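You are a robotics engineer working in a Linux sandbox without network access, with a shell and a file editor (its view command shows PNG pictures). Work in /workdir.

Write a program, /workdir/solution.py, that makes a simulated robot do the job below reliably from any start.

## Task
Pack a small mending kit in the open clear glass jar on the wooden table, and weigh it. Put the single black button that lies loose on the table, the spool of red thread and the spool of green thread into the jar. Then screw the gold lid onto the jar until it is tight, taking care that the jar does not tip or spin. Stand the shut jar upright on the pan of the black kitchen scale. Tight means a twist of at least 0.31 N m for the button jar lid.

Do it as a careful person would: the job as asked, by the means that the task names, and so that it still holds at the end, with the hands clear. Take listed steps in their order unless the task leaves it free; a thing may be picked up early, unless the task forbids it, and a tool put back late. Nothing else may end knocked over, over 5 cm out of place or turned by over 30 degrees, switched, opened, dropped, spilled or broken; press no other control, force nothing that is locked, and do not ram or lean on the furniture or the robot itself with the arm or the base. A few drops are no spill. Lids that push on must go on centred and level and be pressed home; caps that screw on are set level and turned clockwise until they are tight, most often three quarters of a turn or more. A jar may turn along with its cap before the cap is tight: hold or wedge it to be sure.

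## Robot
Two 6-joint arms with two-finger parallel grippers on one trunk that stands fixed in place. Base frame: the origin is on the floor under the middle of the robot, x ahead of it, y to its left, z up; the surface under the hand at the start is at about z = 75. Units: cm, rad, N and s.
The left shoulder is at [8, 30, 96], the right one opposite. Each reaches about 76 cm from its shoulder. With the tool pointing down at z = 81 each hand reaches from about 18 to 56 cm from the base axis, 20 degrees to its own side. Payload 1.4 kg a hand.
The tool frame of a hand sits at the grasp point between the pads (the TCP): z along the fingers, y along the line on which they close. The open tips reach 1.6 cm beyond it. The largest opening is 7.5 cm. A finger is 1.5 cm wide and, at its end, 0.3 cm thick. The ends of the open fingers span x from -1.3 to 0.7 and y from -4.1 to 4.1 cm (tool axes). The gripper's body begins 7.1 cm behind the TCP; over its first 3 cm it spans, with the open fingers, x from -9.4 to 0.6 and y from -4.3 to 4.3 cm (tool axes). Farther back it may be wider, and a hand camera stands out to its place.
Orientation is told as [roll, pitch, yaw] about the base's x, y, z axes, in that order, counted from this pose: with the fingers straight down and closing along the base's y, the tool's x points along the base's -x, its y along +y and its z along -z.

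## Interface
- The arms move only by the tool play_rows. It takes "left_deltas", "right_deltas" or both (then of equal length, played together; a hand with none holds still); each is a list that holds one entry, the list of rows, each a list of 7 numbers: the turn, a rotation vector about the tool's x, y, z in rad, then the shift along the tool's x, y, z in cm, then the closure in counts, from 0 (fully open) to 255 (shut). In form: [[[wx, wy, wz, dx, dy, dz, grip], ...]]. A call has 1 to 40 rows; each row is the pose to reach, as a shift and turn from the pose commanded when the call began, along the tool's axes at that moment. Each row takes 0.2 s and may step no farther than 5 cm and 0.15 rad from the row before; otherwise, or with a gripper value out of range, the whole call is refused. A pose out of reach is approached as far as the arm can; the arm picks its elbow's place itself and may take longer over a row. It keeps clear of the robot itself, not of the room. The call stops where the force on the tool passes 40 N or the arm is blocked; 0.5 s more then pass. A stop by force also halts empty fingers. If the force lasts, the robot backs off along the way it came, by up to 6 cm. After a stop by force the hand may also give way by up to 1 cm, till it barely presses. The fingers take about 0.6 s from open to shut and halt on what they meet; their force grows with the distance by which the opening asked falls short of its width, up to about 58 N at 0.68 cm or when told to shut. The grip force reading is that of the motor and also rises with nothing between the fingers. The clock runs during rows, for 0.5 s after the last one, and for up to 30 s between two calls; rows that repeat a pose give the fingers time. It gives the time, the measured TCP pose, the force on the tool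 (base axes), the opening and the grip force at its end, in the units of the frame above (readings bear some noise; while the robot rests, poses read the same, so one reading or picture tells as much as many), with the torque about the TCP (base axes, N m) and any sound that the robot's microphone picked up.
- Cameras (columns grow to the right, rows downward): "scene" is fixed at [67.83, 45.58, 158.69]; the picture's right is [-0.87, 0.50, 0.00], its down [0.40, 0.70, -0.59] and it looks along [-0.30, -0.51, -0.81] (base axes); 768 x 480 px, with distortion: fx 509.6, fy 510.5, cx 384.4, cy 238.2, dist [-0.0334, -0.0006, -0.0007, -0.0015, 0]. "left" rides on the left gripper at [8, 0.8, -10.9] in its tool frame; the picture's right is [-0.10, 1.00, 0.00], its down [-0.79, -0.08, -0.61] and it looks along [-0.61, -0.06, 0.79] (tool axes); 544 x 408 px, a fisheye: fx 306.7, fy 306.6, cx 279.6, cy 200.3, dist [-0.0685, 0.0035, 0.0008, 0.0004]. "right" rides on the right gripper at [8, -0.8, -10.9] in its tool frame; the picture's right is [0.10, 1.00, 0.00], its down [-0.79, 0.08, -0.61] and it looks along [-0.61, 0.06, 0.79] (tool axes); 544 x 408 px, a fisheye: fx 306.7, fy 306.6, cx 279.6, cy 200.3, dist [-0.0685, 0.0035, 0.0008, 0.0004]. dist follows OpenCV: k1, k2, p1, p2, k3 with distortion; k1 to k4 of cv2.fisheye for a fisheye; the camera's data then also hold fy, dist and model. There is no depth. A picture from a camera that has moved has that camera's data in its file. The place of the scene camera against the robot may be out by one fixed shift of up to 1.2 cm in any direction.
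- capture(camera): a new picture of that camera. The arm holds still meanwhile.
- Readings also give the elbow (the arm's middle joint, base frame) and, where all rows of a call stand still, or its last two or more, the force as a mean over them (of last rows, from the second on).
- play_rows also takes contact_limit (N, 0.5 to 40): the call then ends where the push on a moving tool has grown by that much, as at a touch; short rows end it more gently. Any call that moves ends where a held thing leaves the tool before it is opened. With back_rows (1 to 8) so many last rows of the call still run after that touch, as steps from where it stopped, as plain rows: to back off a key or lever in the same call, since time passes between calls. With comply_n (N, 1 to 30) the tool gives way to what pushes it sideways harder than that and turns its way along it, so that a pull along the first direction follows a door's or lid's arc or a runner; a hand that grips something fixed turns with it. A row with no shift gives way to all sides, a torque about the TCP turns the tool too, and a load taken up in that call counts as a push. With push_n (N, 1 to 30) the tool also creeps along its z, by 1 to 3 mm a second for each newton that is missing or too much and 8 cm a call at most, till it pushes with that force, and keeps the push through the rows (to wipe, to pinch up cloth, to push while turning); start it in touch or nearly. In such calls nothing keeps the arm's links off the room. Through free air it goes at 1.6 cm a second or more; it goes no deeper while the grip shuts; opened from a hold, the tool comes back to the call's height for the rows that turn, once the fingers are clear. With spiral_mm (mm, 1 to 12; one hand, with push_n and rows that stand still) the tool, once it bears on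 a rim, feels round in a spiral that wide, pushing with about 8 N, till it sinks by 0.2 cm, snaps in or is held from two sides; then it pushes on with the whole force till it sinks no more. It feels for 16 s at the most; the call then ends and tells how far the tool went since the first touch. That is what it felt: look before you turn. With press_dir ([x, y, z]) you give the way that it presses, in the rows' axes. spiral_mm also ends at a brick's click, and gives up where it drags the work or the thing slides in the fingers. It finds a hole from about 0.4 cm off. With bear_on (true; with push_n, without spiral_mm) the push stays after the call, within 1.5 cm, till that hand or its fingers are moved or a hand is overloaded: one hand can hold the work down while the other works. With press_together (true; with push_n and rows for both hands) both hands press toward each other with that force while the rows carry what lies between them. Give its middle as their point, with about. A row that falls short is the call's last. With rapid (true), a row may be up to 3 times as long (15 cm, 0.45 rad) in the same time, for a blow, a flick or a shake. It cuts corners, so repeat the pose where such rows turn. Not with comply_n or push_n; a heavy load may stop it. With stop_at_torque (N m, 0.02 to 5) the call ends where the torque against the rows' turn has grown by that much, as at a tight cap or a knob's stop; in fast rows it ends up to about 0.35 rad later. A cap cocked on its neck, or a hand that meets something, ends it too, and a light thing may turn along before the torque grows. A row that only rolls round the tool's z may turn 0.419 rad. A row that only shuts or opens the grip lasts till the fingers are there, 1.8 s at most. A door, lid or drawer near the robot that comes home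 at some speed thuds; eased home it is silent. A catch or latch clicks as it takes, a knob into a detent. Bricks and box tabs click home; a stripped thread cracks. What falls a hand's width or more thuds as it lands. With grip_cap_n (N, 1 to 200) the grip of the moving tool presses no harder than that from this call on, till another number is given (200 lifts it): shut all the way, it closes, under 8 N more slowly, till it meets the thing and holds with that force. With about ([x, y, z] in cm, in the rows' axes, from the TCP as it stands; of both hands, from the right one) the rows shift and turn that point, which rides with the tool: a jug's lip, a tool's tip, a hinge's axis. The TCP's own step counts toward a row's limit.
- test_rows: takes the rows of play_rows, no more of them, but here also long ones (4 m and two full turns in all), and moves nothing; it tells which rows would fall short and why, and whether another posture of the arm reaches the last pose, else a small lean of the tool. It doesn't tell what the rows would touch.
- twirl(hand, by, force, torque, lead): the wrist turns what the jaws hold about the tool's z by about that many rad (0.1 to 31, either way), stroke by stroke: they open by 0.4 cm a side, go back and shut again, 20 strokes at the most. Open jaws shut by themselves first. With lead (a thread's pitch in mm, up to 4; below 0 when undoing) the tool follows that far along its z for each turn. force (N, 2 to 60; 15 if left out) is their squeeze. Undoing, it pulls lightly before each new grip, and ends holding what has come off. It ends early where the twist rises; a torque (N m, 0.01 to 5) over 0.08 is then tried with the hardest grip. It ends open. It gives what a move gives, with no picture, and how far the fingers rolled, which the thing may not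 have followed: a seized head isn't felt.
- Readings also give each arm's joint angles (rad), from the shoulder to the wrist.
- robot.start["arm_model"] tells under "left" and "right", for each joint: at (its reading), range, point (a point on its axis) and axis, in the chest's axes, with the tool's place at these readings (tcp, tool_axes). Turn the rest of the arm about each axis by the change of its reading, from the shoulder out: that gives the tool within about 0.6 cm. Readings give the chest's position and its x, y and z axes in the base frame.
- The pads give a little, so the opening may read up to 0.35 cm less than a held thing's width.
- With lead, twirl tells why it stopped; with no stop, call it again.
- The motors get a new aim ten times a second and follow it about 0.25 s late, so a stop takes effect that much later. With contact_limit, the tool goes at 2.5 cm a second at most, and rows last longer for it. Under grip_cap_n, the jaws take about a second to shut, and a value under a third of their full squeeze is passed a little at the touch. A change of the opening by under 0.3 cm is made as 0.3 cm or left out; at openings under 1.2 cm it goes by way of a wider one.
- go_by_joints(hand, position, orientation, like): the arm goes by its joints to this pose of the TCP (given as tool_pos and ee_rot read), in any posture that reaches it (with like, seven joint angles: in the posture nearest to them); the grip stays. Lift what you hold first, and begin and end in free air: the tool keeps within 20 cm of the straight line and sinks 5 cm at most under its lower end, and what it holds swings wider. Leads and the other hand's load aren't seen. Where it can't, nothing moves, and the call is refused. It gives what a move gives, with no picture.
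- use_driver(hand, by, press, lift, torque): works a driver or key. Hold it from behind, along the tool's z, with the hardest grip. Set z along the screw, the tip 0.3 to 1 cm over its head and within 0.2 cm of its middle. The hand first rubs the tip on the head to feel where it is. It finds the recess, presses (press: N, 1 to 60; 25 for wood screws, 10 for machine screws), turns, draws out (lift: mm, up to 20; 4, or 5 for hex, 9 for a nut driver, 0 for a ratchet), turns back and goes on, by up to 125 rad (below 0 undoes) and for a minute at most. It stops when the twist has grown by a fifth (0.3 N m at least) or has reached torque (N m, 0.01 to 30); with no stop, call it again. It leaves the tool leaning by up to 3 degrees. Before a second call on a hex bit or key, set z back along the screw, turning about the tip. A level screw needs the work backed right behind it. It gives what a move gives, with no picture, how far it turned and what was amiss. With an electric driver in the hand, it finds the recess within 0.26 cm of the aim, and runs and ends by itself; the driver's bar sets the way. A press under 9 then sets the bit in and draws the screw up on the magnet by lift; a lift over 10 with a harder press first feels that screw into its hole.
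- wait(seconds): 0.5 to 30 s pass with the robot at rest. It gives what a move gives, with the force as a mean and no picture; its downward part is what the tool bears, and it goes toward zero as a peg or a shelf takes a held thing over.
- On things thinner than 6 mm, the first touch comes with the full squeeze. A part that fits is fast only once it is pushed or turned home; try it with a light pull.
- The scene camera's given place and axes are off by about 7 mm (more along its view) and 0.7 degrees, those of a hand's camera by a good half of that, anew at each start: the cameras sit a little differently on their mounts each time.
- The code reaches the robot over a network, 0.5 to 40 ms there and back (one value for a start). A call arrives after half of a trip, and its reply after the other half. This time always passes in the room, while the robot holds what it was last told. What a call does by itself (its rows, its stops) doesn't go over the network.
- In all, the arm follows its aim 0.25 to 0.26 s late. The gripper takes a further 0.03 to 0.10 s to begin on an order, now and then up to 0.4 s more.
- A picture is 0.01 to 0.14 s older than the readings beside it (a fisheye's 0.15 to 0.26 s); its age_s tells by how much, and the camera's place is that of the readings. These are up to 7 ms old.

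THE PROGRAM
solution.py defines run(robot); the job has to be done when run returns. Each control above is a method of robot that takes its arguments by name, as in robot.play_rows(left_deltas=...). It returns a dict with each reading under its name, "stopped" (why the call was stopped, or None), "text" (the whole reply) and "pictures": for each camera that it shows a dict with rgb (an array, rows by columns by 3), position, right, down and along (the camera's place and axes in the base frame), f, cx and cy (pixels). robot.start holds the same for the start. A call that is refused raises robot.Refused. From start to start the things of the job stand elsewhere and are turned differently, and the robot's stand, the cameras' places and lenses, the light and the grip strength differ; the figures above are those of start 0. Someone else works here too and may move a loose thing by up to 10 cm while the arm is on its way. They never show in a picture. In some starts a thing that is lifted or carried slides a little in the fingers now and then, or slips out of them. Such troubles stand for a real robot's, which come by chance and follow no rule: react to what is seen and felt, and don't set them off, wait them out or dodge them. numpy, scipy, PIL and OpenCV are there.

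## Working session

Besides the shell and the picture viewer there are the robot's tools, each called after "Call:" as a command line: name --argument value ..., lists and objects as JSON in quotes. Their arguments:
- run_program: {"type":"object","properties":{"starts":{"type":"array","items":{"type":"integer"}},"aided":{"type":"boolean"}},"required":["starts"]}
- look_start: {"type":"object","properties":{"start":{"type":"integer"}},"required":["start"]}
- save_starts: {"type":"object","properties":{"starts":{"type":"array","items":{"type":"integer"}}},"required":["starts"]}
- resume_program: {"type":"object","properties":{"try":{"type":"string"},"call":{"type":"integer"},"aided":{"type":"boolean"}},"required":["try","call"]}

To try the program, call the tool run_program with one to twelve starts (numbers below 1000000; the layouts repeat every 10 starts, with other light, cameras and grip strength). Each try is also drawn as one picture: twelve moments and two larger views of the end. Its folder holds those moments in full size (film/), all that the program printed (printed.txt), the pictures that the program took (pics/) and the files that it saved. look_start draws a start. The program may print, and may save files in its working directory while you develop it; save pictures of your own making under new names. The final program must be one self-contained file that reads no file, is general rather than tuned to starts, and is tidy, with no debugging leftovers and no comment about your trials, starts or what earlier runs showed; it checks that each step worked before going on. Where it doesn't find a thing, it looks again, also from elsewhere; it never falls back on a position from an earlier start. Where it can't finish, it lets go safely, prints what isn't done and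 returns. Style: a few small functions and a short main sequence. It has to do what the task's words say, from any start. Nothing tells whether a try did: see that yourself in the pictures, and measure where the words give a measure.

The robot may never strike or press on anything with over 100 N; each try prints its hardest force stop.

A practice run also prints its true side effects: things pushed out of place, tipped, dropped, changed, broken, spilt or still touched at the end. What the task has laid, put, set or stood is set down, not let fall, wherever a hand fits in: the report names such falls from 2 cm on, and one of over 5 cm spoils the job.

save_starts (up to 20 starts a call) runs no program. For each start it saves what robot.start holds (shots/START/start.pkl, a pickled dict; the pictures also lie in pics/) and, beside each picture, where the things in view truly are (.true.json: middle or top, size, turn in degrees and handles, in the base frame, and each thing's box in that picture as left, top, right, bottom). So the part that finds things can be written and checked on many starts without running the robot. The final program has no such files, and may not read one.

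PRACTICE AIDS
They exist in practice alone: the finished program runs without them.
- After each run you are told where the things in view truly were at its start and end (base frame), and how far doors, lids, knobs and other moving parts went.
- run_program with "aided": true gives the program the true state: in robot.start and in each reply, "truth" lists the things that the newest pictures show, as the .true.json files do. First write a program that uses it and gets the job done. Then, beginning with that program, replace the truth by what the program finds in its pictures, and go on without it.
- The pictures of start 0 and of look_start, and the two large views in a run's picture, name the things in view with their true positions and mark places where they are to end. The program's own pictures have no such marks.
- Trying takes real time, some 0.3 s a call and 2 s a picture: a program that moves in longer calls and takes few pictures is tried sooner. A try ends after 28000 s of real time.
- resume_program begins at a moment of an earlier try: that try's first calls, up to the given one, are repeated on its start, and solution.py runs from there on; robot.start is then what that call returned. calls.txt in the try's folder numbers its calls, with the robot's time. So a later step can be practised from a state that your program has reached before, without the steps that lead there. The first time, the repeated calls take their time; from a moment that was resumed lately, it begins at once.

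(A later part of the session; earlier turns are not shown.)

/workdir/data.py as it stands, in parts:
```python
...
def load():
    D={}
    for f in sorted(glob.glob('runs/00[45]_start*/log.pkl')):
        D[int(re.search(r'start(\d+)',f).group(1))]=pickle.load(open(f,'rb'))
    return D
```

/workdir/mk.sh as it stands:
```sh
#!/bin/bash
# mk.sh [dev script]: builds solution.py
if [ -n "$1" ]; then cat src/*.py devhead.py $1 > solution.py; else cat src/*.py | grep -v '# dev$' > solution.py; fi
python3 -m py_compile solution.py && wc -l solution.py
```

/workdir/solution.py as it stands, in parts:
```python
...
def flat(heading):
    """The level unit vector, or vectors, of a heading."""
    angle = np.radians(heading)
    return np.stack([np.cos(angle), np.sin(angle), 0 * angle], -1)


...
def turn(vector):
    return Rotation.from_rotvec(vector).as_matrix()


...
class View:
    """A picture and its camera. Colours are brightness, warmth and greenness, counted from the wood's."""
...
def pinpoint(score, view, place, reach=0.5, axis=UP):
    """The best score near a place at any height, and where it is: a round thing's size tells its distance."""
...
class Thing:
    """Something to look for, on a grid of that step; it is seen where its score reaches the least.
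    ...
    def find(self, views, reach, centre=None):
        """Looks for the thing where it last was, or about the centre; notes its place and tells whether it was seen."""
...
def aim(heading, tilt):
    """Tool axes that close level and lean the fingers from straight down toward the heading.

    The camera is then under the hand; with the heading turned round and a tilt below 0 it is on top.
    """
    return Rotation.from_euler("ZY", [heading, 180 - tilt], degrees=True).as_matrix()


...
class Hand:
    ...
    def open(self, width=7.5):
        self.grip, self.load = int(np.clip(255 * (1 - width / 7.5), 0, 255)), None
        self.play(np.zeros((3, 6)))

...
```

View /workdir/runs/042_start311/film.png

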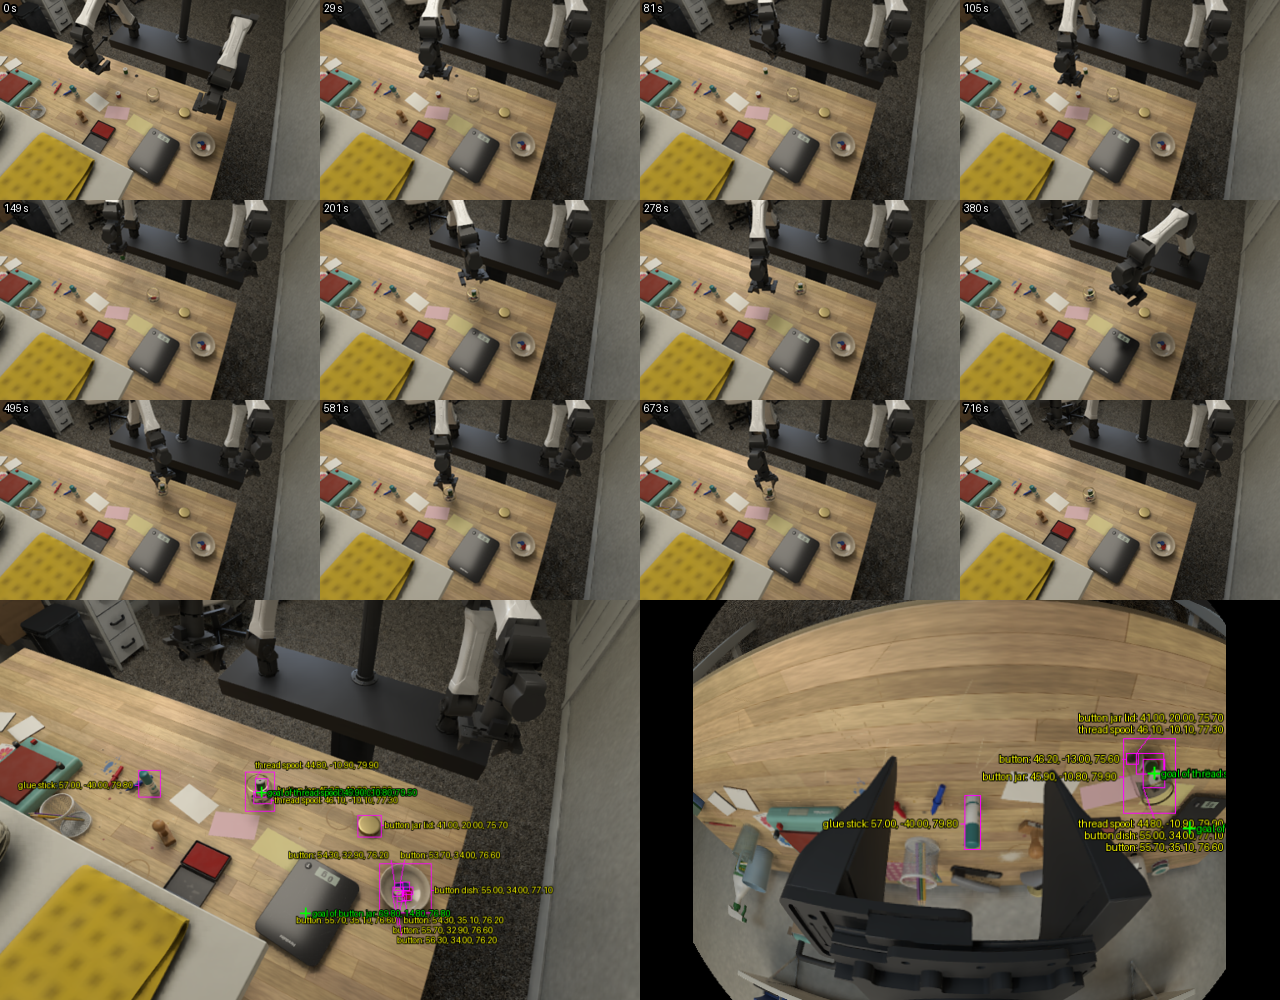

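View /workdir/runs/042_start322/film.png

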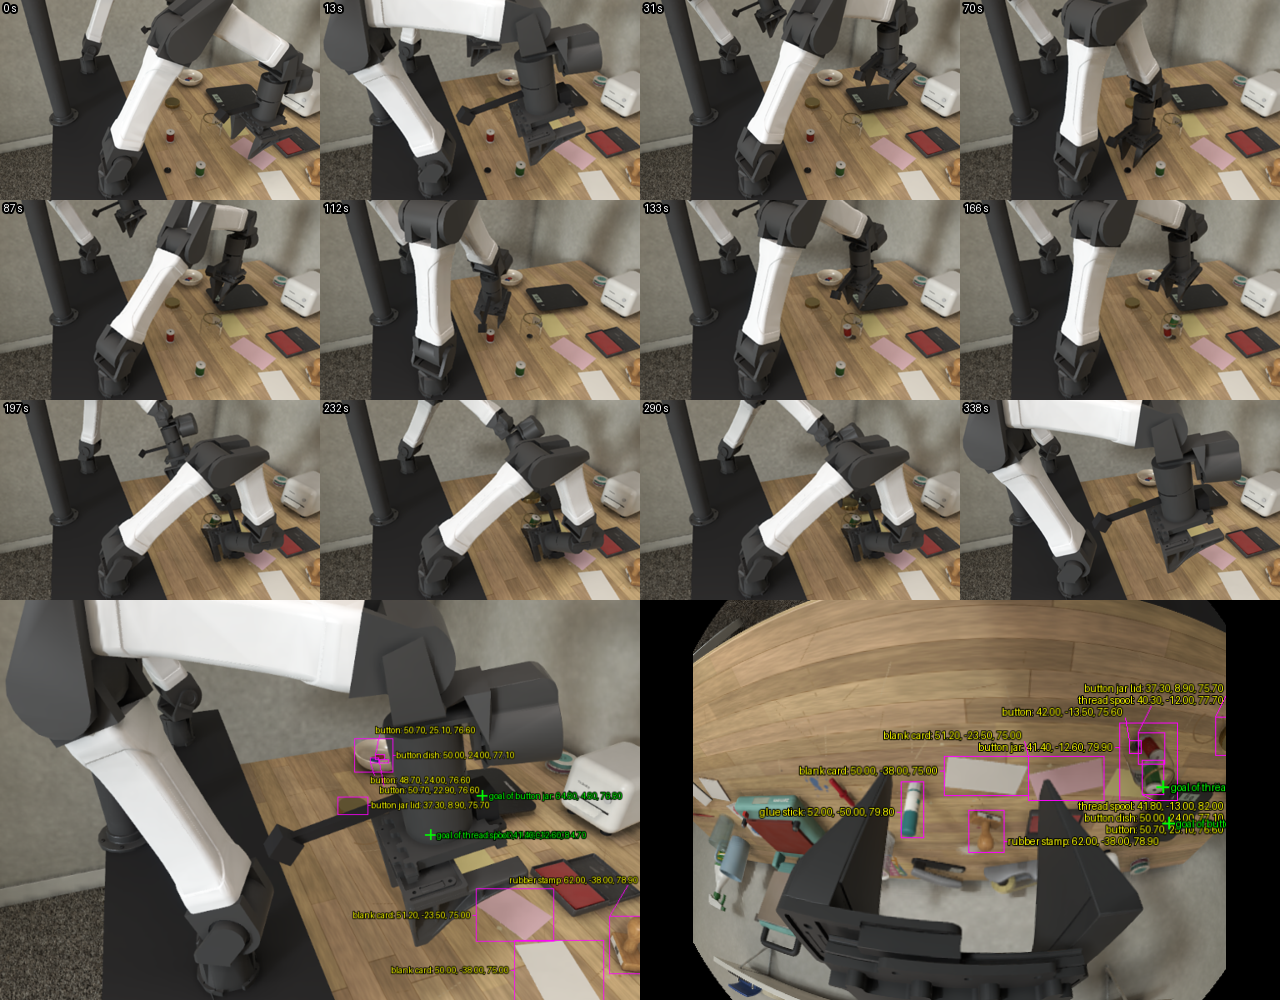

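```bash
cd /workdir; cat devhead.py; cat x0.py; cat ed.py; cat rp.py | head -60; ls runs/042_start311 runs/042_start311/pics | head -40
```

```text
# ======== dev
import pickle, sys, io
REPLAY = None
np.set_printoptions(suppress=True, linewidth=220, precision=2)
LOG = []
class Spy:
    def __init__(s, robot):
        s.robot, s.start, s.Refused, s.truth, s.n, s.t, s.last = robot, robot.start, robot.Refused, {}, 0, 0, []
        s.old = []; global SPY; SPY = s
        if REPLAY:
            d = '/workdir/runs/' + REPLAY[0]; s.old = pickle.load(open(d + '/log.pkl', 'rb'))[:REPLAY[1]]
            try: s.start = pickle.load(open(d + '/start.pkl', 'rb'))
            except OSError: s.start = pickle.load(open('/workdir/shots/%s/start.pkl' % d.split('start')[-1], 'rb'))
            sys.stdout, s.out = io.StringIO(), sys.stdout
        pickle.dump({a: ({c: dict(p) for c, p in b.items()} if a == 'pictures' else b) for a, b in s.start.items()}, open('start.pkl', 'wb'))
        s.note(s.start)
    def note(s, r):
        T = r.get('truth')
        if T:
            s.last = T['things'] if isinstance(T, dict) else T
    def true(s, name):
        return [(t.get('centre', t.get('top')), t.get('yaw'), t.get('tilt')) for t in s.last if t['name'] == name and not (name == 'button' and t['centre'][1] > 20)]
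    def lid(s):
        j, l = s.true('button jar'), s.true('button jar lid')
        return f"TRUE {np.subtract(l[0][0], j[0][0]).round(1).tolist()} tilt {l[0][2]} jar {j[0][2]}" if j and l else ''
    def __getattr__(s, name):
        def call(**k):
            if s.n < len(s.old):
                assert s.old[s.n]['name'] == name, (s.n, name, s.old[s.n]['name'])
                r = s.old[s.n]['r']
                if s.n == len(s.old) - 1: sys.stdout = s.out
            else: r = getattr(s.robot, name)(**k)
            s.n += 1; s.note(r); s.t = r.get('t', getattr(s, 't', 0))
            LOG.append(dict(name=name, args=k, r={a: ({c: dict(p) for c, p in b.items()} if a == 'pictures' else b) for a, b in r.items()}))
            if name not in ('capture', 'test_rows'):
                x = [t for t in r['text'].split('\n') if t and not t.startswith(('left_', 'right_', 'chest', 't:', 'truth')) and 'joints allow' not in t and 'stops so far' not in t]
                if x or r['stopped']: trace('!', r['stopped'] or x[0][-110:])
            return r
        return call
TRACE = []
def trace(*a):
    f = lambda x: '%.2f' % x if isinstance(x, (float, np.floating)) or getattr(x, 'shape', 1) == () else '[' + ' '.join(map(f, x)) + ']' if isinstance(x, (list, tuple, np.ndarray)) else str(x)
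    TRACE.append(f"#{SPY.n} t{getattr(SPY, 't', 0):.0f} " + ' '.join(map(f, a)))
P = lambda *a: np.array(a, float)
job = run
def run(robot):
    robot = Spy(robot)
    try: job(robot)
    finally:
        pickle.dump(LOG, open('log.pkl', 'wb')); open('trace.txt', 'w').write('\n'.join(TRACE) + '\n')

def sub(f,a,b,n=1):
    f='/workdir/src/'+{'a':'a_head','b':'b_view','c':'c_find','d':'d_shape','e':'e_hand','f':'f_desk','g':'g_job'}[f]+'.py'
    s=open(f).read(); assert s.count(a)>=1,(f,a); open(f,'w').write(s.replace(a,b) if n==0 else s.replace(a,b,n))
def between(f,a,b,new):
    f='/workdir/src/'+{'a':'a_head','b':'b_view','c':'c_find','d':'d_shape','e':'e_hand','f':'f_desk','g':'g_job'}[f]+'.py'
    s=open(f).read(); i=s.index(a); j=s.index(b,i); open(f,'w').write(s[:i]+new+s[j:])
import pickle
import numpy as np
RUN, A, B = "@RUN", @A, @B
def run(robot):
    def show(tag, q):
        r = robot.capture(camera="right")
        T = r["truth"]; T = T["things"] if isinstance(T, dict) else T
        D = {t["name"]: t for t in T}
        j, l = D.get("button jar"), D.get("button jar lid")
        print(tag, q["left_tool_pos"], q["left_force"], q["right_tool_pos"], q["right_force"], "jar", j and (j["centre"], j.get("tilt")), "lid", l and j and (np.round(np.subtract(l["centre"], j["centre"]), 2).tolist(), l.get("tilt")))
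    L = pickle.load(open("/workdir/runs/%s/log.pkl" % RUN, "rb"))
    show(A, robot.start)
    for i in range(A + 1, B + 1):
        if L[i - 1]["name"] == "play_rows": show(i, robot.play_rows(**L[i - 1]["args"]))
runs/042_start311:
calls.txt
film
film.png
pics
printed.txt
solution.py

runs/042_start311/pics:
000_left.json
000_left.png
000_right.json
000_right.png
000_scene.json
000_scene.png
006_scene.json
006_scene.png
010_left.json
010_left.png
015_left.json
015_left.png
016_scene.json
016_scene.png
023_right.json
023_right.png
028_right.json
028_right.png
029_scene.json
029_scene.png
038_right.json
038_right.png
043_right.json
043_right.png
056_right.json
056_right.png
059_right.json
059_right.png
068_right.json
068_right.png
076_right.json
```

```bash
cd /workdir && ls runs/042_start311/pics | grep png | tr '\n' ' '; echo; ls runs/042_start322/pics | grep png | tr '\n' ' '; echo; sed -n 125,185p runs/042_start322/calls.txt | cut -c1-200; cat mont.py
```

```text
000_left.png 000_right.png 000_scene.png 006_scene.png 010_left.png 015_left.png 016_scene.png 023_right.png 028_right.png 029_scene.png 038_right.png 043_right.png 056_right.png 059_right.png 068_right.png 076_right.png 081_right.png 090_right.png 093_right.png 101_right.png 109_right.png 114_right.png 122_right.png 125_right.png 133_right.png 138_right.png 142_right.png 149_left.png 153_left.png 157_scene.png 163_right.png 168_right.png 192_right.png 197_right.png 202_right.png 225_right.png 229_right.png 233_right.png 240_left.png 244_left.png 247_scene.png 252_right.png 258_right.png 281_right.png 286_right.png 290_right.png 296_left.png 300_left.png 304_scene.png 311_right.png 317_right.png 321_right.png 344_right.png 348_right.png 353_right.png 359_left.png 363_left.png 366_scene.png 371_right.png 376_right.png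 401_right.png 406_right.png 410_right.png 416_left.png 420_left.png 423_scene.png 430_right.png 435_right.png 439_right.png 467_right.png 471_right.png 475_right.png 481_left.png 485_left.png 488_scene.png 493_right.png 498_right.png 520_right.png 524_right.png 528_right.png 534_left.png 539_left.png 542_scene.png 
000_left.png 000_right.png 000_scene.png 006_scene.png 010_left.png 015_left.png 016_scene.png 023_right.png 028_right.png 029_scene.png 042_right.png 048_right.png 061_right.png 066_right.png 076_right.png 084_right.png 090_right.png 099_right.png 104_right.png 112_right.png 120_right.png 124_right.png 133_right.png 136_right.png 144_right.png 149_right.png 152_right.png 156_right.png 160_right.png 169_left.png 173_left.png 183_left.png 187_left.png 199_right.png 203_right.png 206_right.png 210_right.png 212_right.png 216_right.png 219_right.png 222_right.png 224_right.png 227_right.png 230_right.png 233_right.png 235_right.png 238_right.png 242_right.png 246_right.png 248_right.png 251_right.png 
125 170.5 s play_rows
126 176.1 s play_rows
127 176.1 s capture
128 179.1 s play_rows
129 180.0 s play_rows
130 180.1 s capture
131 181.8 s play_rows
132 183.0 s play_rows
133 183.9 s play_rows
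134 184.0 s capture
135 186.0 s play_rows
136 186.9 s play_rows
137 187.0 s capture
138 189.2 s play_rows
139 191.1 s play_rows
140 191.3 s test_rows
141 192.3 s play_rows
142 195.4 s play_rows
143 196.6 s play_rows
144 197.7 s play_rows
145 197.7 s capture
146 198.5 s test_rows
147 200.5 s play_rows
148 201.8 s play_rows
149 201.9 s capture
150 204.3 s play_rows
151 205.2 s play_rows
152 206.2 s play_rows
153 207.1 s play_rows
154 207.4 s test_rows
155 209.7 s play_rows
156 210.7 s play_rows
157 211.8 s play_rows
158 211.9 s capture
159 212.5 s test_rows
160 214.3 s play_rows
161 215.6 s play_rows
162 215.7 s capture
163 218.1 s play_rows
164 219.1 s play_rows
165 220.0 s play_rows
166 221.0 s play_rows
167 221.9 s play_rows
168 223.9 s play_rows
169 225.2 s play_rows
170 228.8 s play_rows
171 232.1 s play_rows
172 232.2 s capture
173 234.8 s play_rows
174 235.7 s play_rows
175 236.6 s play_rows
176 236.7 s capture
177 240.9 s play_rows
178 241.8 s play_rows
179 241.9 s capture
180 244.3 s play_rows
181 245.5 s play_rows
182 245.5 s capture
183 249.9 s play_rows
184 250.0 s capture
185 252.4 s play_rows
import cv2,numpy as np,sys
def mont(ims,cols,out,scale=1.0,labels=None):
    ims=[cv2.imread(i) if isinstance(i,str) else i.copy() for i in ims]
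    H=max(i.shape[0] for i in ims);W=max(i.shape[1] for i in ims)
    T=[]
    for k,i in enumerate(ims):
        t=np.zeros((H,W,3),np.uint8);t[:i.shape[0],:i.shape[1]]=i
        t=cv2.resize(t,None,fx=scale,fy=scale,interpolation=cv2.INTER_AREA if scale<1 else cv2.INTER_CUBIC)
        if labels: cv2.putText(t,str(labels[k]),(3,14),0,0.5,(0,255,255),1)
        T.append(t)
    while len(T)%cols: T.append(np.zeros_like(T[0]))
    cv2.imwrite(out,np.vstack([np.hstack(T[k:k+cols]) for k in range(0,len(T),cols)]))
if __name__=='__main__':
    f=sys.argv[4:]
    mont(f,int(sys.argv[2]),sys.argv[1],float(sys.argv[3]),[x.split('/')[-1][:-4] for x in f])
```

```bash
cd /workdir && sed -n 105,175p runs/042_start311/calls.txt | cut -c1-160
```

```text
105 153.1 s play_rows
106 153.1 s capture
107 155.7 s play_rows
108 156.6 s play_rows
109 157.9 s play_rows
110 159.4 s play_rows
111 160.5 s play_rows
112 161.8 s play_rows
113 161.8 s capture
114 163.2 s play_rows
115 165.5 s play_rows
116 166.2 s play_rows
117 166.2 s capture
118 167.5 s play_rows
119 170.0 s play_rows
120 170.7 s play_rows
121 170.7 s capture
122 172.0 s play_rows
123 175.6 s play_rows
124 176.5 s play_rows
125 179.2 s play_rows
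126 179.9 s play_rows
127 179.9 s capture
128 181.2 s play_rows
129 183.8 s play_rows
130 184.5 s play_rows
131 184.5 s capture
132 185.7 s play_rows
133 189.2 s play_rows
134 189.3 s capture
135 195.5 s test_rows
136 196.4 s play_rows
137 200.7 s play_rows
138 201.9 s play_rows
139 201.9 s capture
140 202.7 s test_rows
141 203.8 s play_rows
142 205.2 s play_rows
143 206.1 s play_rows
144 206.1 s capture
145 208.0 s play_rows
146 209.1 s play_rows
147 212.2 s play_rows
148 213.5 s play_rows
149 215.8 s play_rows
150 216.9 s play_rows
151 220.4 s play_rows
152 223.1 s play_rows
153 224.2 s play_rows
154 225.2 s play_rows
155 226.1 s play_rows
156 227.0 s play_rows
157 227.9 s play_rows
158 228.8 s play_rows
159 230.1 s play_rows
160 230.6 s test_rows
161 232.1 s play_rows
162 234.1 s play_rows
163 235.6 s play_rows
164 236.7 s play_rows
165 236.7 s capture
166 238.2 s test_rows
167 239.5 s play_rows
168 241.5 s play_rows
169 242.6 s play_rows
170 242.6 s capture
171 243.5 s test_rows
172 244.7 s play_rows
173 246.2 s play_rows
174 247.1 s play_rows
175 247.1 s capture
```

```bash
cd /workdir && d=runs/042_start311/pics && python3 mont.py v/a.png 3 0.9 $d/{122,125,133,138,142}_right.png $d/{149,153}_left.png $d/{168,192}_right.png && d=runs/042_start322/pics && python3 mont.py v/b.png 3 0.9 $d/160_right.png $d/{169,173,183,187}_left.png $d/{199,203,206,210}_right.png
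```

```text
(no output)
```

View /workdir/v/a.png

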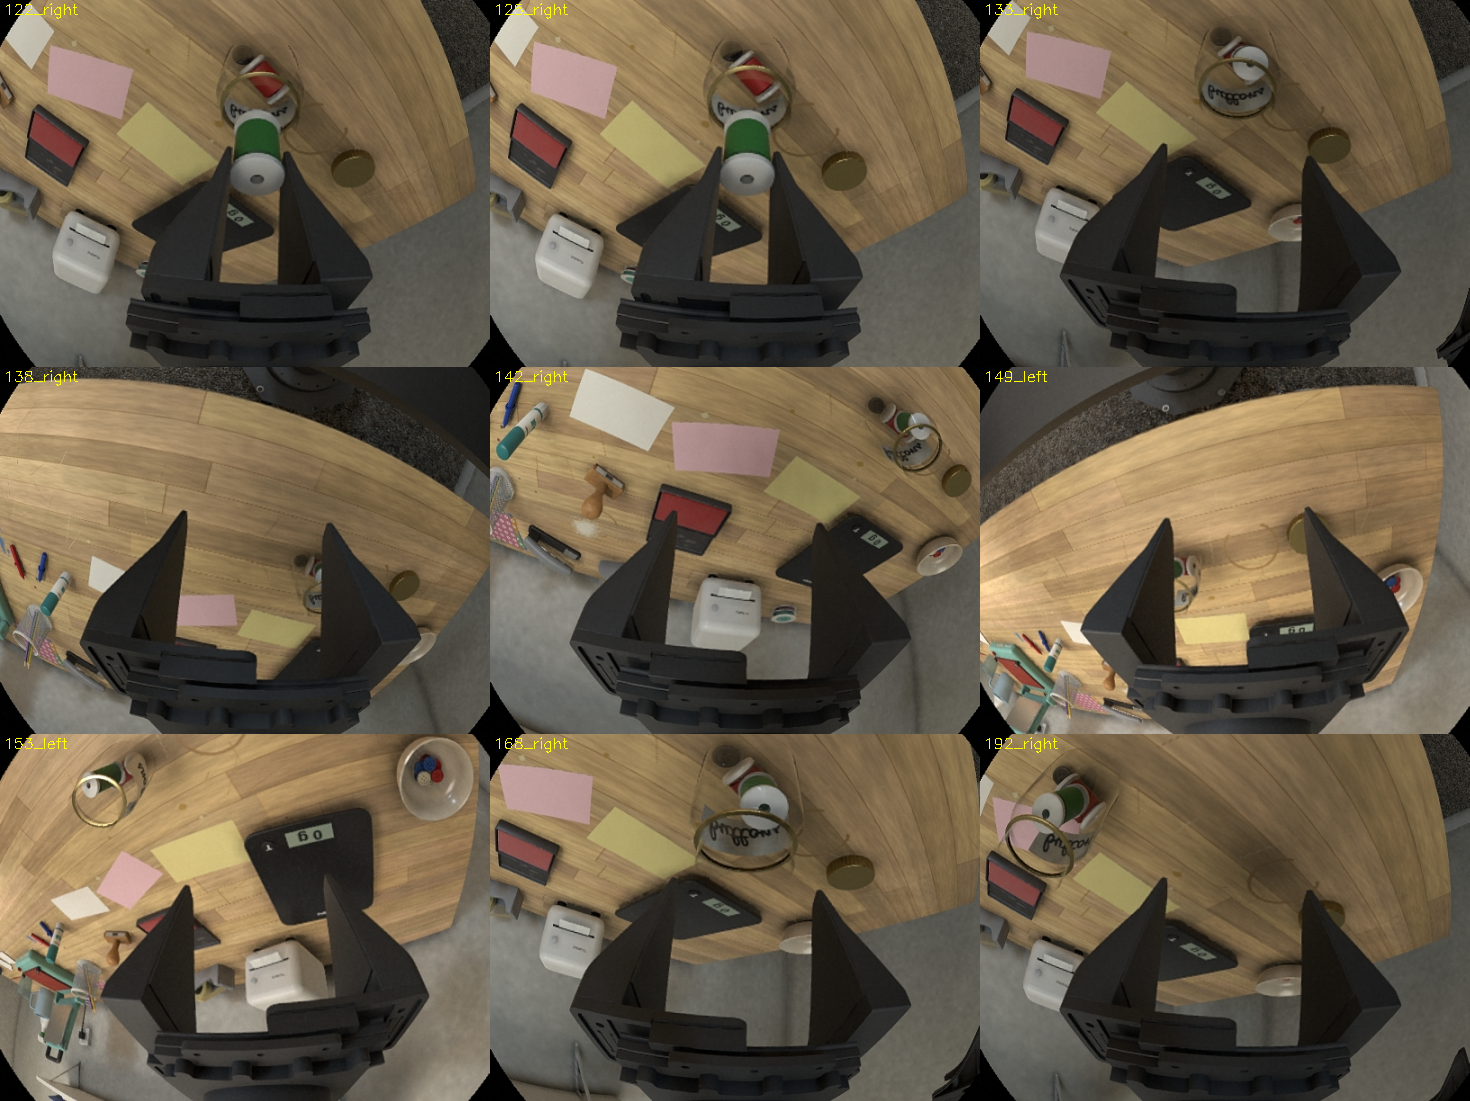

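View /workdir/v/b.png

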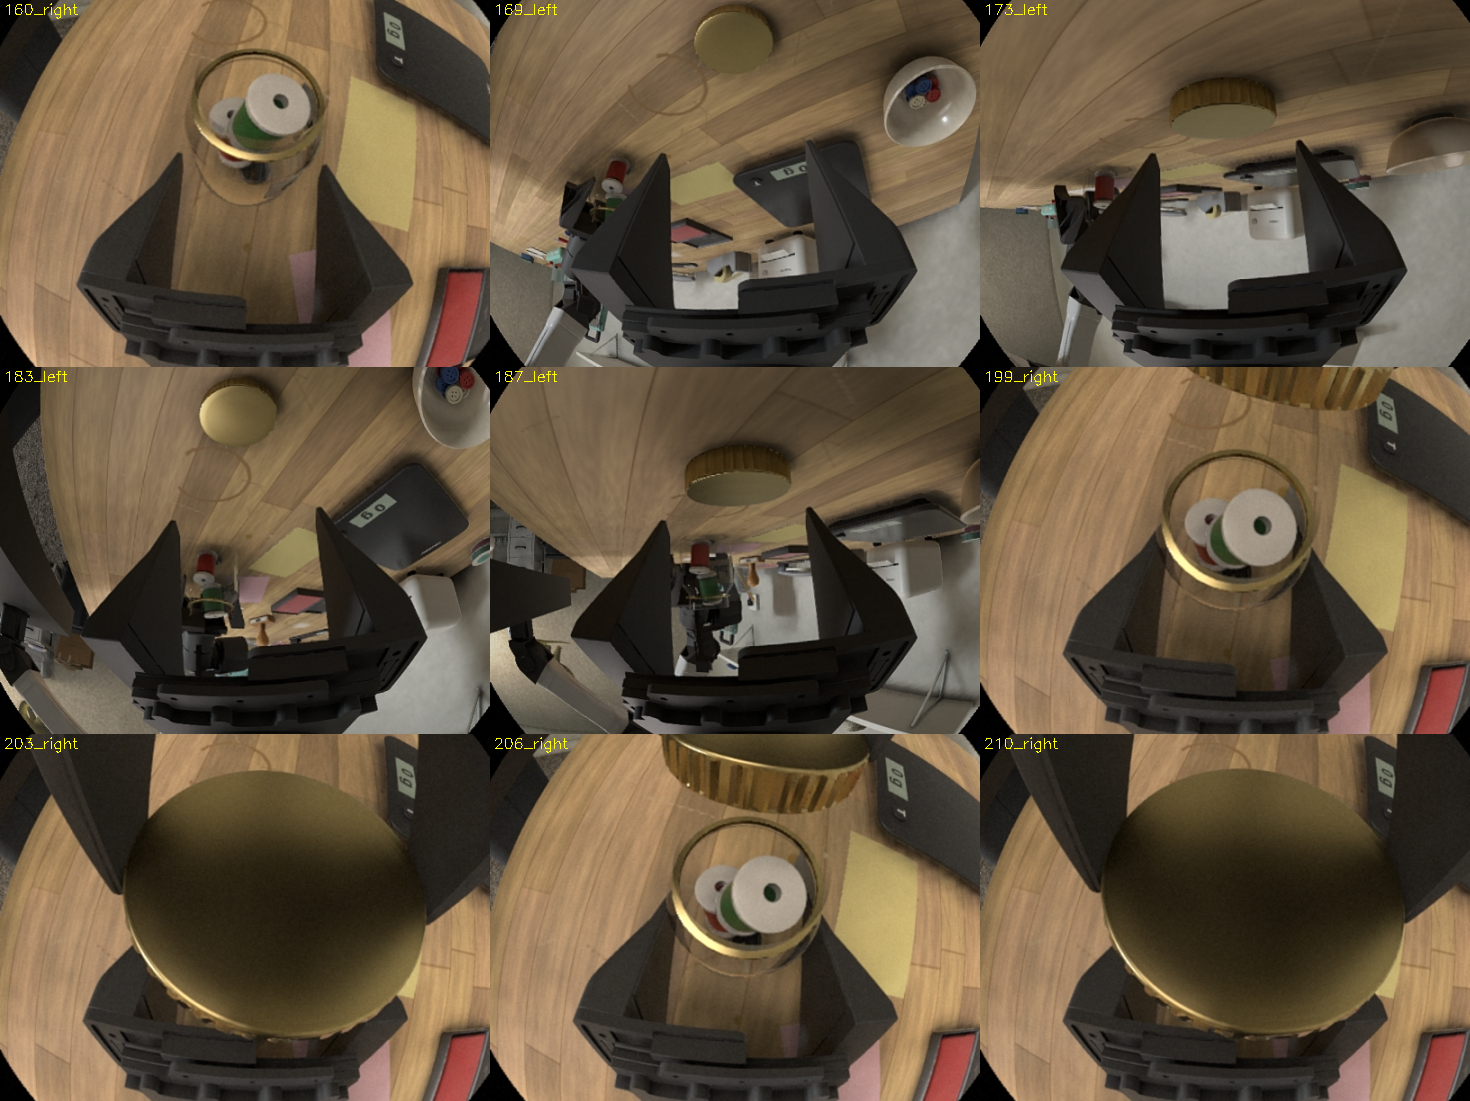

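```bash
cd /workdir && cat > t37.py <<'EOF'
import sys,json,glob,numpy as np
from PIL import Image
import importlib.util
spec=importlib.util.spec_from_file_location('s','solution.py'); S=importlib.util.module_from_spec(spec); spec.loader.exec_module(S)
np.set_printoptions(suppress=True,precision=2,linewidth=200)
def pic(f):
    c=json.load(open(f[:-3]+'json')); c=c.get('camera',c) if isinstance(c.get('camera'),dict) else c
    c['rgb']=np.array(Image.open(f).convert('RGB')); return c
if __name__=='__main__':
    d='runs/042_start322/pics/'
    v=S.View(pic(d+'199_right.png')); print(v.position,v.axes[:,2])
    jar=S.Thing("the jar", S.ring_score, 0.25, 0.25, [(None, S.RING_HEIGHT)],7.2,9.8)
    jar.find([v],6,np.array([41.3,-12.4])); s,ring=S.pinpoint(S.ring_score,v,jar.place,1.0); print(s,ring)
    head=np.degrees(np.arctan2(ring[1]+30,ring[0]-8))-110; hinge=S.flat(head-90); seat=ring+(S.SEATED_HEIGHT-S.RING_HEIGHT)*S.UP
    for n in ('203','210','216'):
        v=S.View(pic(d+n+'_right.png'))
        for pitch in range(0,50,4):
            ax=S.turn(np.radians(pitch)*hinge)@S.UP
            best=max((S.pinpoint(S.rim_score,v,seat+r*S.UP+f*S.flat(head),1.2,ax) for r,f in((2.8,-.9),(3.8,0.5))),key=lambda x:x[0])
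            print(n,pitch,round(best[0],2),(best[1]-seat)@S.aim(head,180))
EOF
python3 t37.py; for n in 169 173 183 187; do python3 -c "
import json;c=json.load(open('runs/042_start322/pics/${n}_left.json'));print({k:c[k] for k in ('position','along')})"; done; cat tr.py
```

```text
[ 41.19 -17.08  93.37] [ 0.    0.26 -0.97]
0.8757644664775067 [ 41.24 -13.08  83.36]
203 0 0.29 [1.75 0.29 3.71]
203 4 0.28 [1.75 0.35 3.6 ]
203 8 0.24 [1.57 0.42 4.16]
203 12 0.44 [1.73 0.22 3.31]
203 16 0.39 [1.69 0.31 3.52]
203 20 0.31 [1.73 0.54 3.87]
203 24 0.29 [-0.64 -0.18  4.71]
203 28 0.31 [0.1  0.58 4.03]
203 32 0.37 [1.2  0.31 3.95]
203 36 0.37 [1.22 0.34 3.86]
203 40 0.38 [1.19 0.27 3.55]
203 44 0.4 [1.26 0.3  3.54]
203 48 0.41 [1.32 0.41 3.46]
210 0 0.28 [1.66 0.3  3.79]
210 4 0.37 [1.78 0.25 3.35]
210 8 0.41 [1.77 0.2  3.31]
210 12 0.47 [1.69 0.18 3.34]
210 16 0.39 [1.62 0.31 3.55]
210 20 0.32 [1.67 0.44 3.8 ]
210 24 0.32 [ 0.13 -0.43  4.38]
210 28 0.32 [-0.75  0.06  3.38]
210 32 0.39 [1.18 0.26 3.88]
210 36 0.37 [1.19 0.32 3.88]
210 40 0.4 [1.18 0.2  3.63]
210 44 0.43 [1.36 0.23 3.08]
210 48 0.41 [1.42 0.25 3.23]
216 0 0.3 [1.6  0.42 3.5 ]
216 4 0.31 [1.59 0.42 3.43]
216 8 0.3 [1.54 0.42 3.47]
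216 12 0.46 [1.61 0.31 3.24]
216 16 0.41 [1.53 0.46 3.44]
216 20 0.32 [1.14 0.13 3.34]
216 24 0.38 [1.03 0.53 4.69]
216 28 0.36 [1.03 0.59 4.7 ]
216 32 0.37 [-0.83  0.33  3.57]
216 36 0.36 [0.97 0.32 3.75]
216 40 0.42 [1.09 0.35 3.33]
216 44 0.39 [1.14 0.39 3.42]
216 48 0.41 [1.2  0.52 3.5 ]
{'position': [27.76, 17.09, 95.29], 'along': [0.6604, -0.5264, -0.5356]}
{'position': [24.23, 19.16, 81.61], 'along': [0.782, -0.6018, -0.1621]}
{'position': [32.52, 20.61, 95.35], 'along': [0.3079, -0.7843, -0.5386]}
{'position': [30.11, 23.98, 81.5], 'along': [0.3856, -0.9114, -0.1439]}
# tr.py GLOB: what was unusual in each trace
import sys,glob,re
for d in sorted(glob.glob('runs/'+sys.argv[1])):
    T=open(d+'/trace.txt').read().split('\n'); out=[];tw=[];lids=[]
    for l in T:
        w=l.split()
        if len(w)<3: continue
        k=w[2]; vec=lambda: list(map(float,re.search(r'\[(.*?)\]',l).group(1).split()))
        if k=='twist': tw.append(w); continue
        if k=='fix' and (max(map(abs,vec()[:3]))<1.0 or int(w[0][1:])<25): continue
        if k=='find':
            m=re.search(r' (-?\d\.\d\d) \[.*\] (\S+) (\S+)$',l)
            if m.group(3) in('1.50','11'): continue
            if float(m.group(1))>0.5 and m.group(3) not in ('12','42'): continue
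        if k in('choose','mount','ring','held','STEP','greenness','carry','match'): continue
        if k=='shut' and float(w[4])>1.9: continue
        if k=='touch' and abs(float(w[4]))<0.6: continue
        if k=='mouth' and float(w[3])>0.5 and max(map(abs,vec()[:2]))<0.3: continue
        if k=='sight' and float(w[3])>0.5 and max(map(abs,vec()))<0.7: continue
        if k=='inside' and float(w[-1]): continue
        if k=='lid': lids.append('%.1f'%vec()[2]); continue
        if k=='!' and 'thud' in l: l=w[0]+' thud'
        out.append(re.sub(r' t\d+ ',' ',l).replace('the ','').replace('spool of ','').replace(' thread','')[:90])
    print('==',d[5:],open(d+'/printed.txt').read().strip()[-300:],'lid',' '.join(lids[:12]),'twist',' '.join(tw[-1][3:7]) if tw else '')
    print('  ',' | '.join(out[:int(sys.argv[2]) if len(sys.argv)>2 else 14]))
```

```bash
cd /workdir && ./mk.sh x0.py
```

```text
1253 solution.py
```

Call:
run_program --starts '[322,311]' --aided true

```text
start 322: the program ran to its end; ended at 438 s after 320 calls; force stops 0; side effects: none; picture: runs/043_start322/film.png
truly, at the start (base frame, cm): button middle [22.4, -21.6, 75.2], turned 33.0 degrees; button jar middle [41.3, -12.4, 79.9], turned 83.0 degrees; thread spool middle [27.6, -9.9, 77.1], turned -178.0 degrees; thread spool middle [30.9, -25.8, 77.1], turned -11.0 degrees; kitchen scale pan top [64.8, 4.8, 76.8], turned -96.0 degrees; button middle [48.7, 24.0, 76.6], turned 116.0 degrees; button middle [49.3, 25.1, 76.2], turned 5.0 degrees; button middle [48.7, 24.0, 75.9], turned 180.0 degrees; button dish middle [50.0, 24.0, 77.1], turned -180.0 degrees; button middle [50.7, 25.1, 76.6], turned 79.0 degrees; button middle [49.3, 22.9, 76.2], turned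 -69.0 degrees; button middle [50.7, 22.9, 76.6], turned 42.0 degrees; button middle [51.3, 24.0, 76.2], turned -32.0 degrees; blank card middle [50.0, -38.0, 75.0], turned -102.0 degrees; blank card middle [51.2, -23.5, 75.0], turned -71.0 degrees; button jar lid middle [36.0, 10.0, 75.7], turned -180.0 degrees
truly, at the end (base frame, cm): button jar middle [64.8, 4.6, 81.7], turned 116.0 degrees; thread spool middle [63.2, 4.4, 79.6], turned 162.0 degrees; thread spool middle [65.2, 4.5, 83.8], turned 22.0 degrees; kitchen scale pan top [64.8, 4.8, 76.8], turned -96.0 degrees; blank card middle [50.0, -38.0, 75.0], turned -102.0 degrees; button middle [48.7, 24.0, 76.6], turned 116.0 degrees; button middle [49.3, 25.1, 76.2], turned 5.0 degrees; button middle [48.7, 24.0, 75.9], turned 180.0 degrees; glue stick middle [52.0, -50.0, 79.8], turned -180.0 degrees; button dish middle [50.0, 24.0, 77.1], turned -180.0 degrees; button middle [49.3, 22.9, 76.2], turned -69.0 degrees; button middle [50.7, 25.1, 76.6], turned 79.0 degrees; button middle [50.7, 22.9, 76.6], turned 42.0 degrees; button middle [51.3, 24.0, 76.2], turned -32.0 degrees; blank card middle [51.2, -23.5, 75.0], turned -71.0 degrees; plotter pen middle [51.7, -56.4, 75.8], turned -103.0 degrees
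truly, parts that move: kitchen scale tare button slides from 0 (shut) to 2 (open) mm: -0 at the start, -0 to -0 on the way, -0 at the end; label printer power button slides from 0 (shut) to 2 (open) mm: -0 at the start, -0 to -0 on the way, -0 at the end
Setback: the left hand has met something.
Setback: the lid does not go onto the neck.
The lid takes a twist of 0.50 N m after 268 degrees.
Setback: the jar is not on the pan.

start 311: the program ran to its end; ended at 362 s after 267 calls; force stops 0; side effects: none; picture: runs/043_start311/film.png
truly, at the start (base frame, cm): button middle [28.6, -16.9, 75.2], turned 157.0 degrees; button jar middle [40.7, 0.9, 79.9], turned 133.0 degrees; thread spool middle [47.1, -18.0, 77.1], turned 128.0 degrees; thread spool middle [29.6, -23.9, 77.1], turned 110.0 degrees; kitchen scale pan top [69.8, 14.8, 76.8], turned -96.0 degrees; button jar lid middle [41.0, 20.0, 75.7], turned -180.0 degrees; button middle [53.7, 34.0, 76.6], turned 116.0 degrees; button middle [53.7, 34.0, 75.9], turned 180.0 degrees; button middle [54.3, 32.9, 76.2], turned -69.0 degrees; button dish middle [55.0, 34.0, 77.1], turned -180.0 degrees; button middle [54.3, 35.1, 76.2], turned 5.0 degrees; button middle [55.7, 32.9, 76.6], turned 42.0 degrees; blank card middle [55.0, -28.0, 75.0], turned -102.0 degrees; button middle [55.7, 35.1, 76.6], turned 79.0 degrees; button middle [56.3, 34.0, 76.2], turned -32.0 degrees; glue stick middle [57.0, -40.0, 79.8], turned -180.0 degrees
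truly, at the end (base frame, cm): button middle [69.2, 13.7, 77.4], turned 155.0 degrees; button jar middle [69.8, 14.7, 81.7], turned 159.0 degrees; thread spool middle [71.3, 15.6, 79.3], turned -165.0 degrees; thread spool middle [69.3, 14.6, 83.4], turned 168.0 degrees; kitchen scale pan top [69.8, 14.8, 76.8], turned -96.0 degrees; button middle [53.7, 34.0, 76.6], turned 116.0 degrees; button middle [54.3, 35.1, 76.2], turned 5.0 degrees; button middle [54.3, 32.9, 76.2], turned -69.0 degrees; button dish middle [55.0, 34.0, 77.1], turned -180.0 degrees; button middle [55.7, 35.1, 76.6], turned 79.0 degrees; glue stick middle [57.0, -40.0, 79.8], turned -180.0 degrees; button middle [55.7, 32.9, 76.6], turned 42.0 degrees; button middle [56.3, 34.0, 76.2], turned -32.0 degrees; blank card middle [55.0, -28.0, 75.0], turned -102.0 degrees; plotter pen middle [56.7, -46.4, 75.8], turned -103.0 degrees
truly, parts that move: kitchen scale tare button slides from 0 (shut) to 2 (open) mm: -0 at the start, -0 to -0 on the way, -0 at the end; label printer power button slides from 0 (shut) to 2 (open) mm: -0 at the start, -0 to -0 on the way, -0 at the end
The lid takes a twist of 0.53 N m after 272 degrees.
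```

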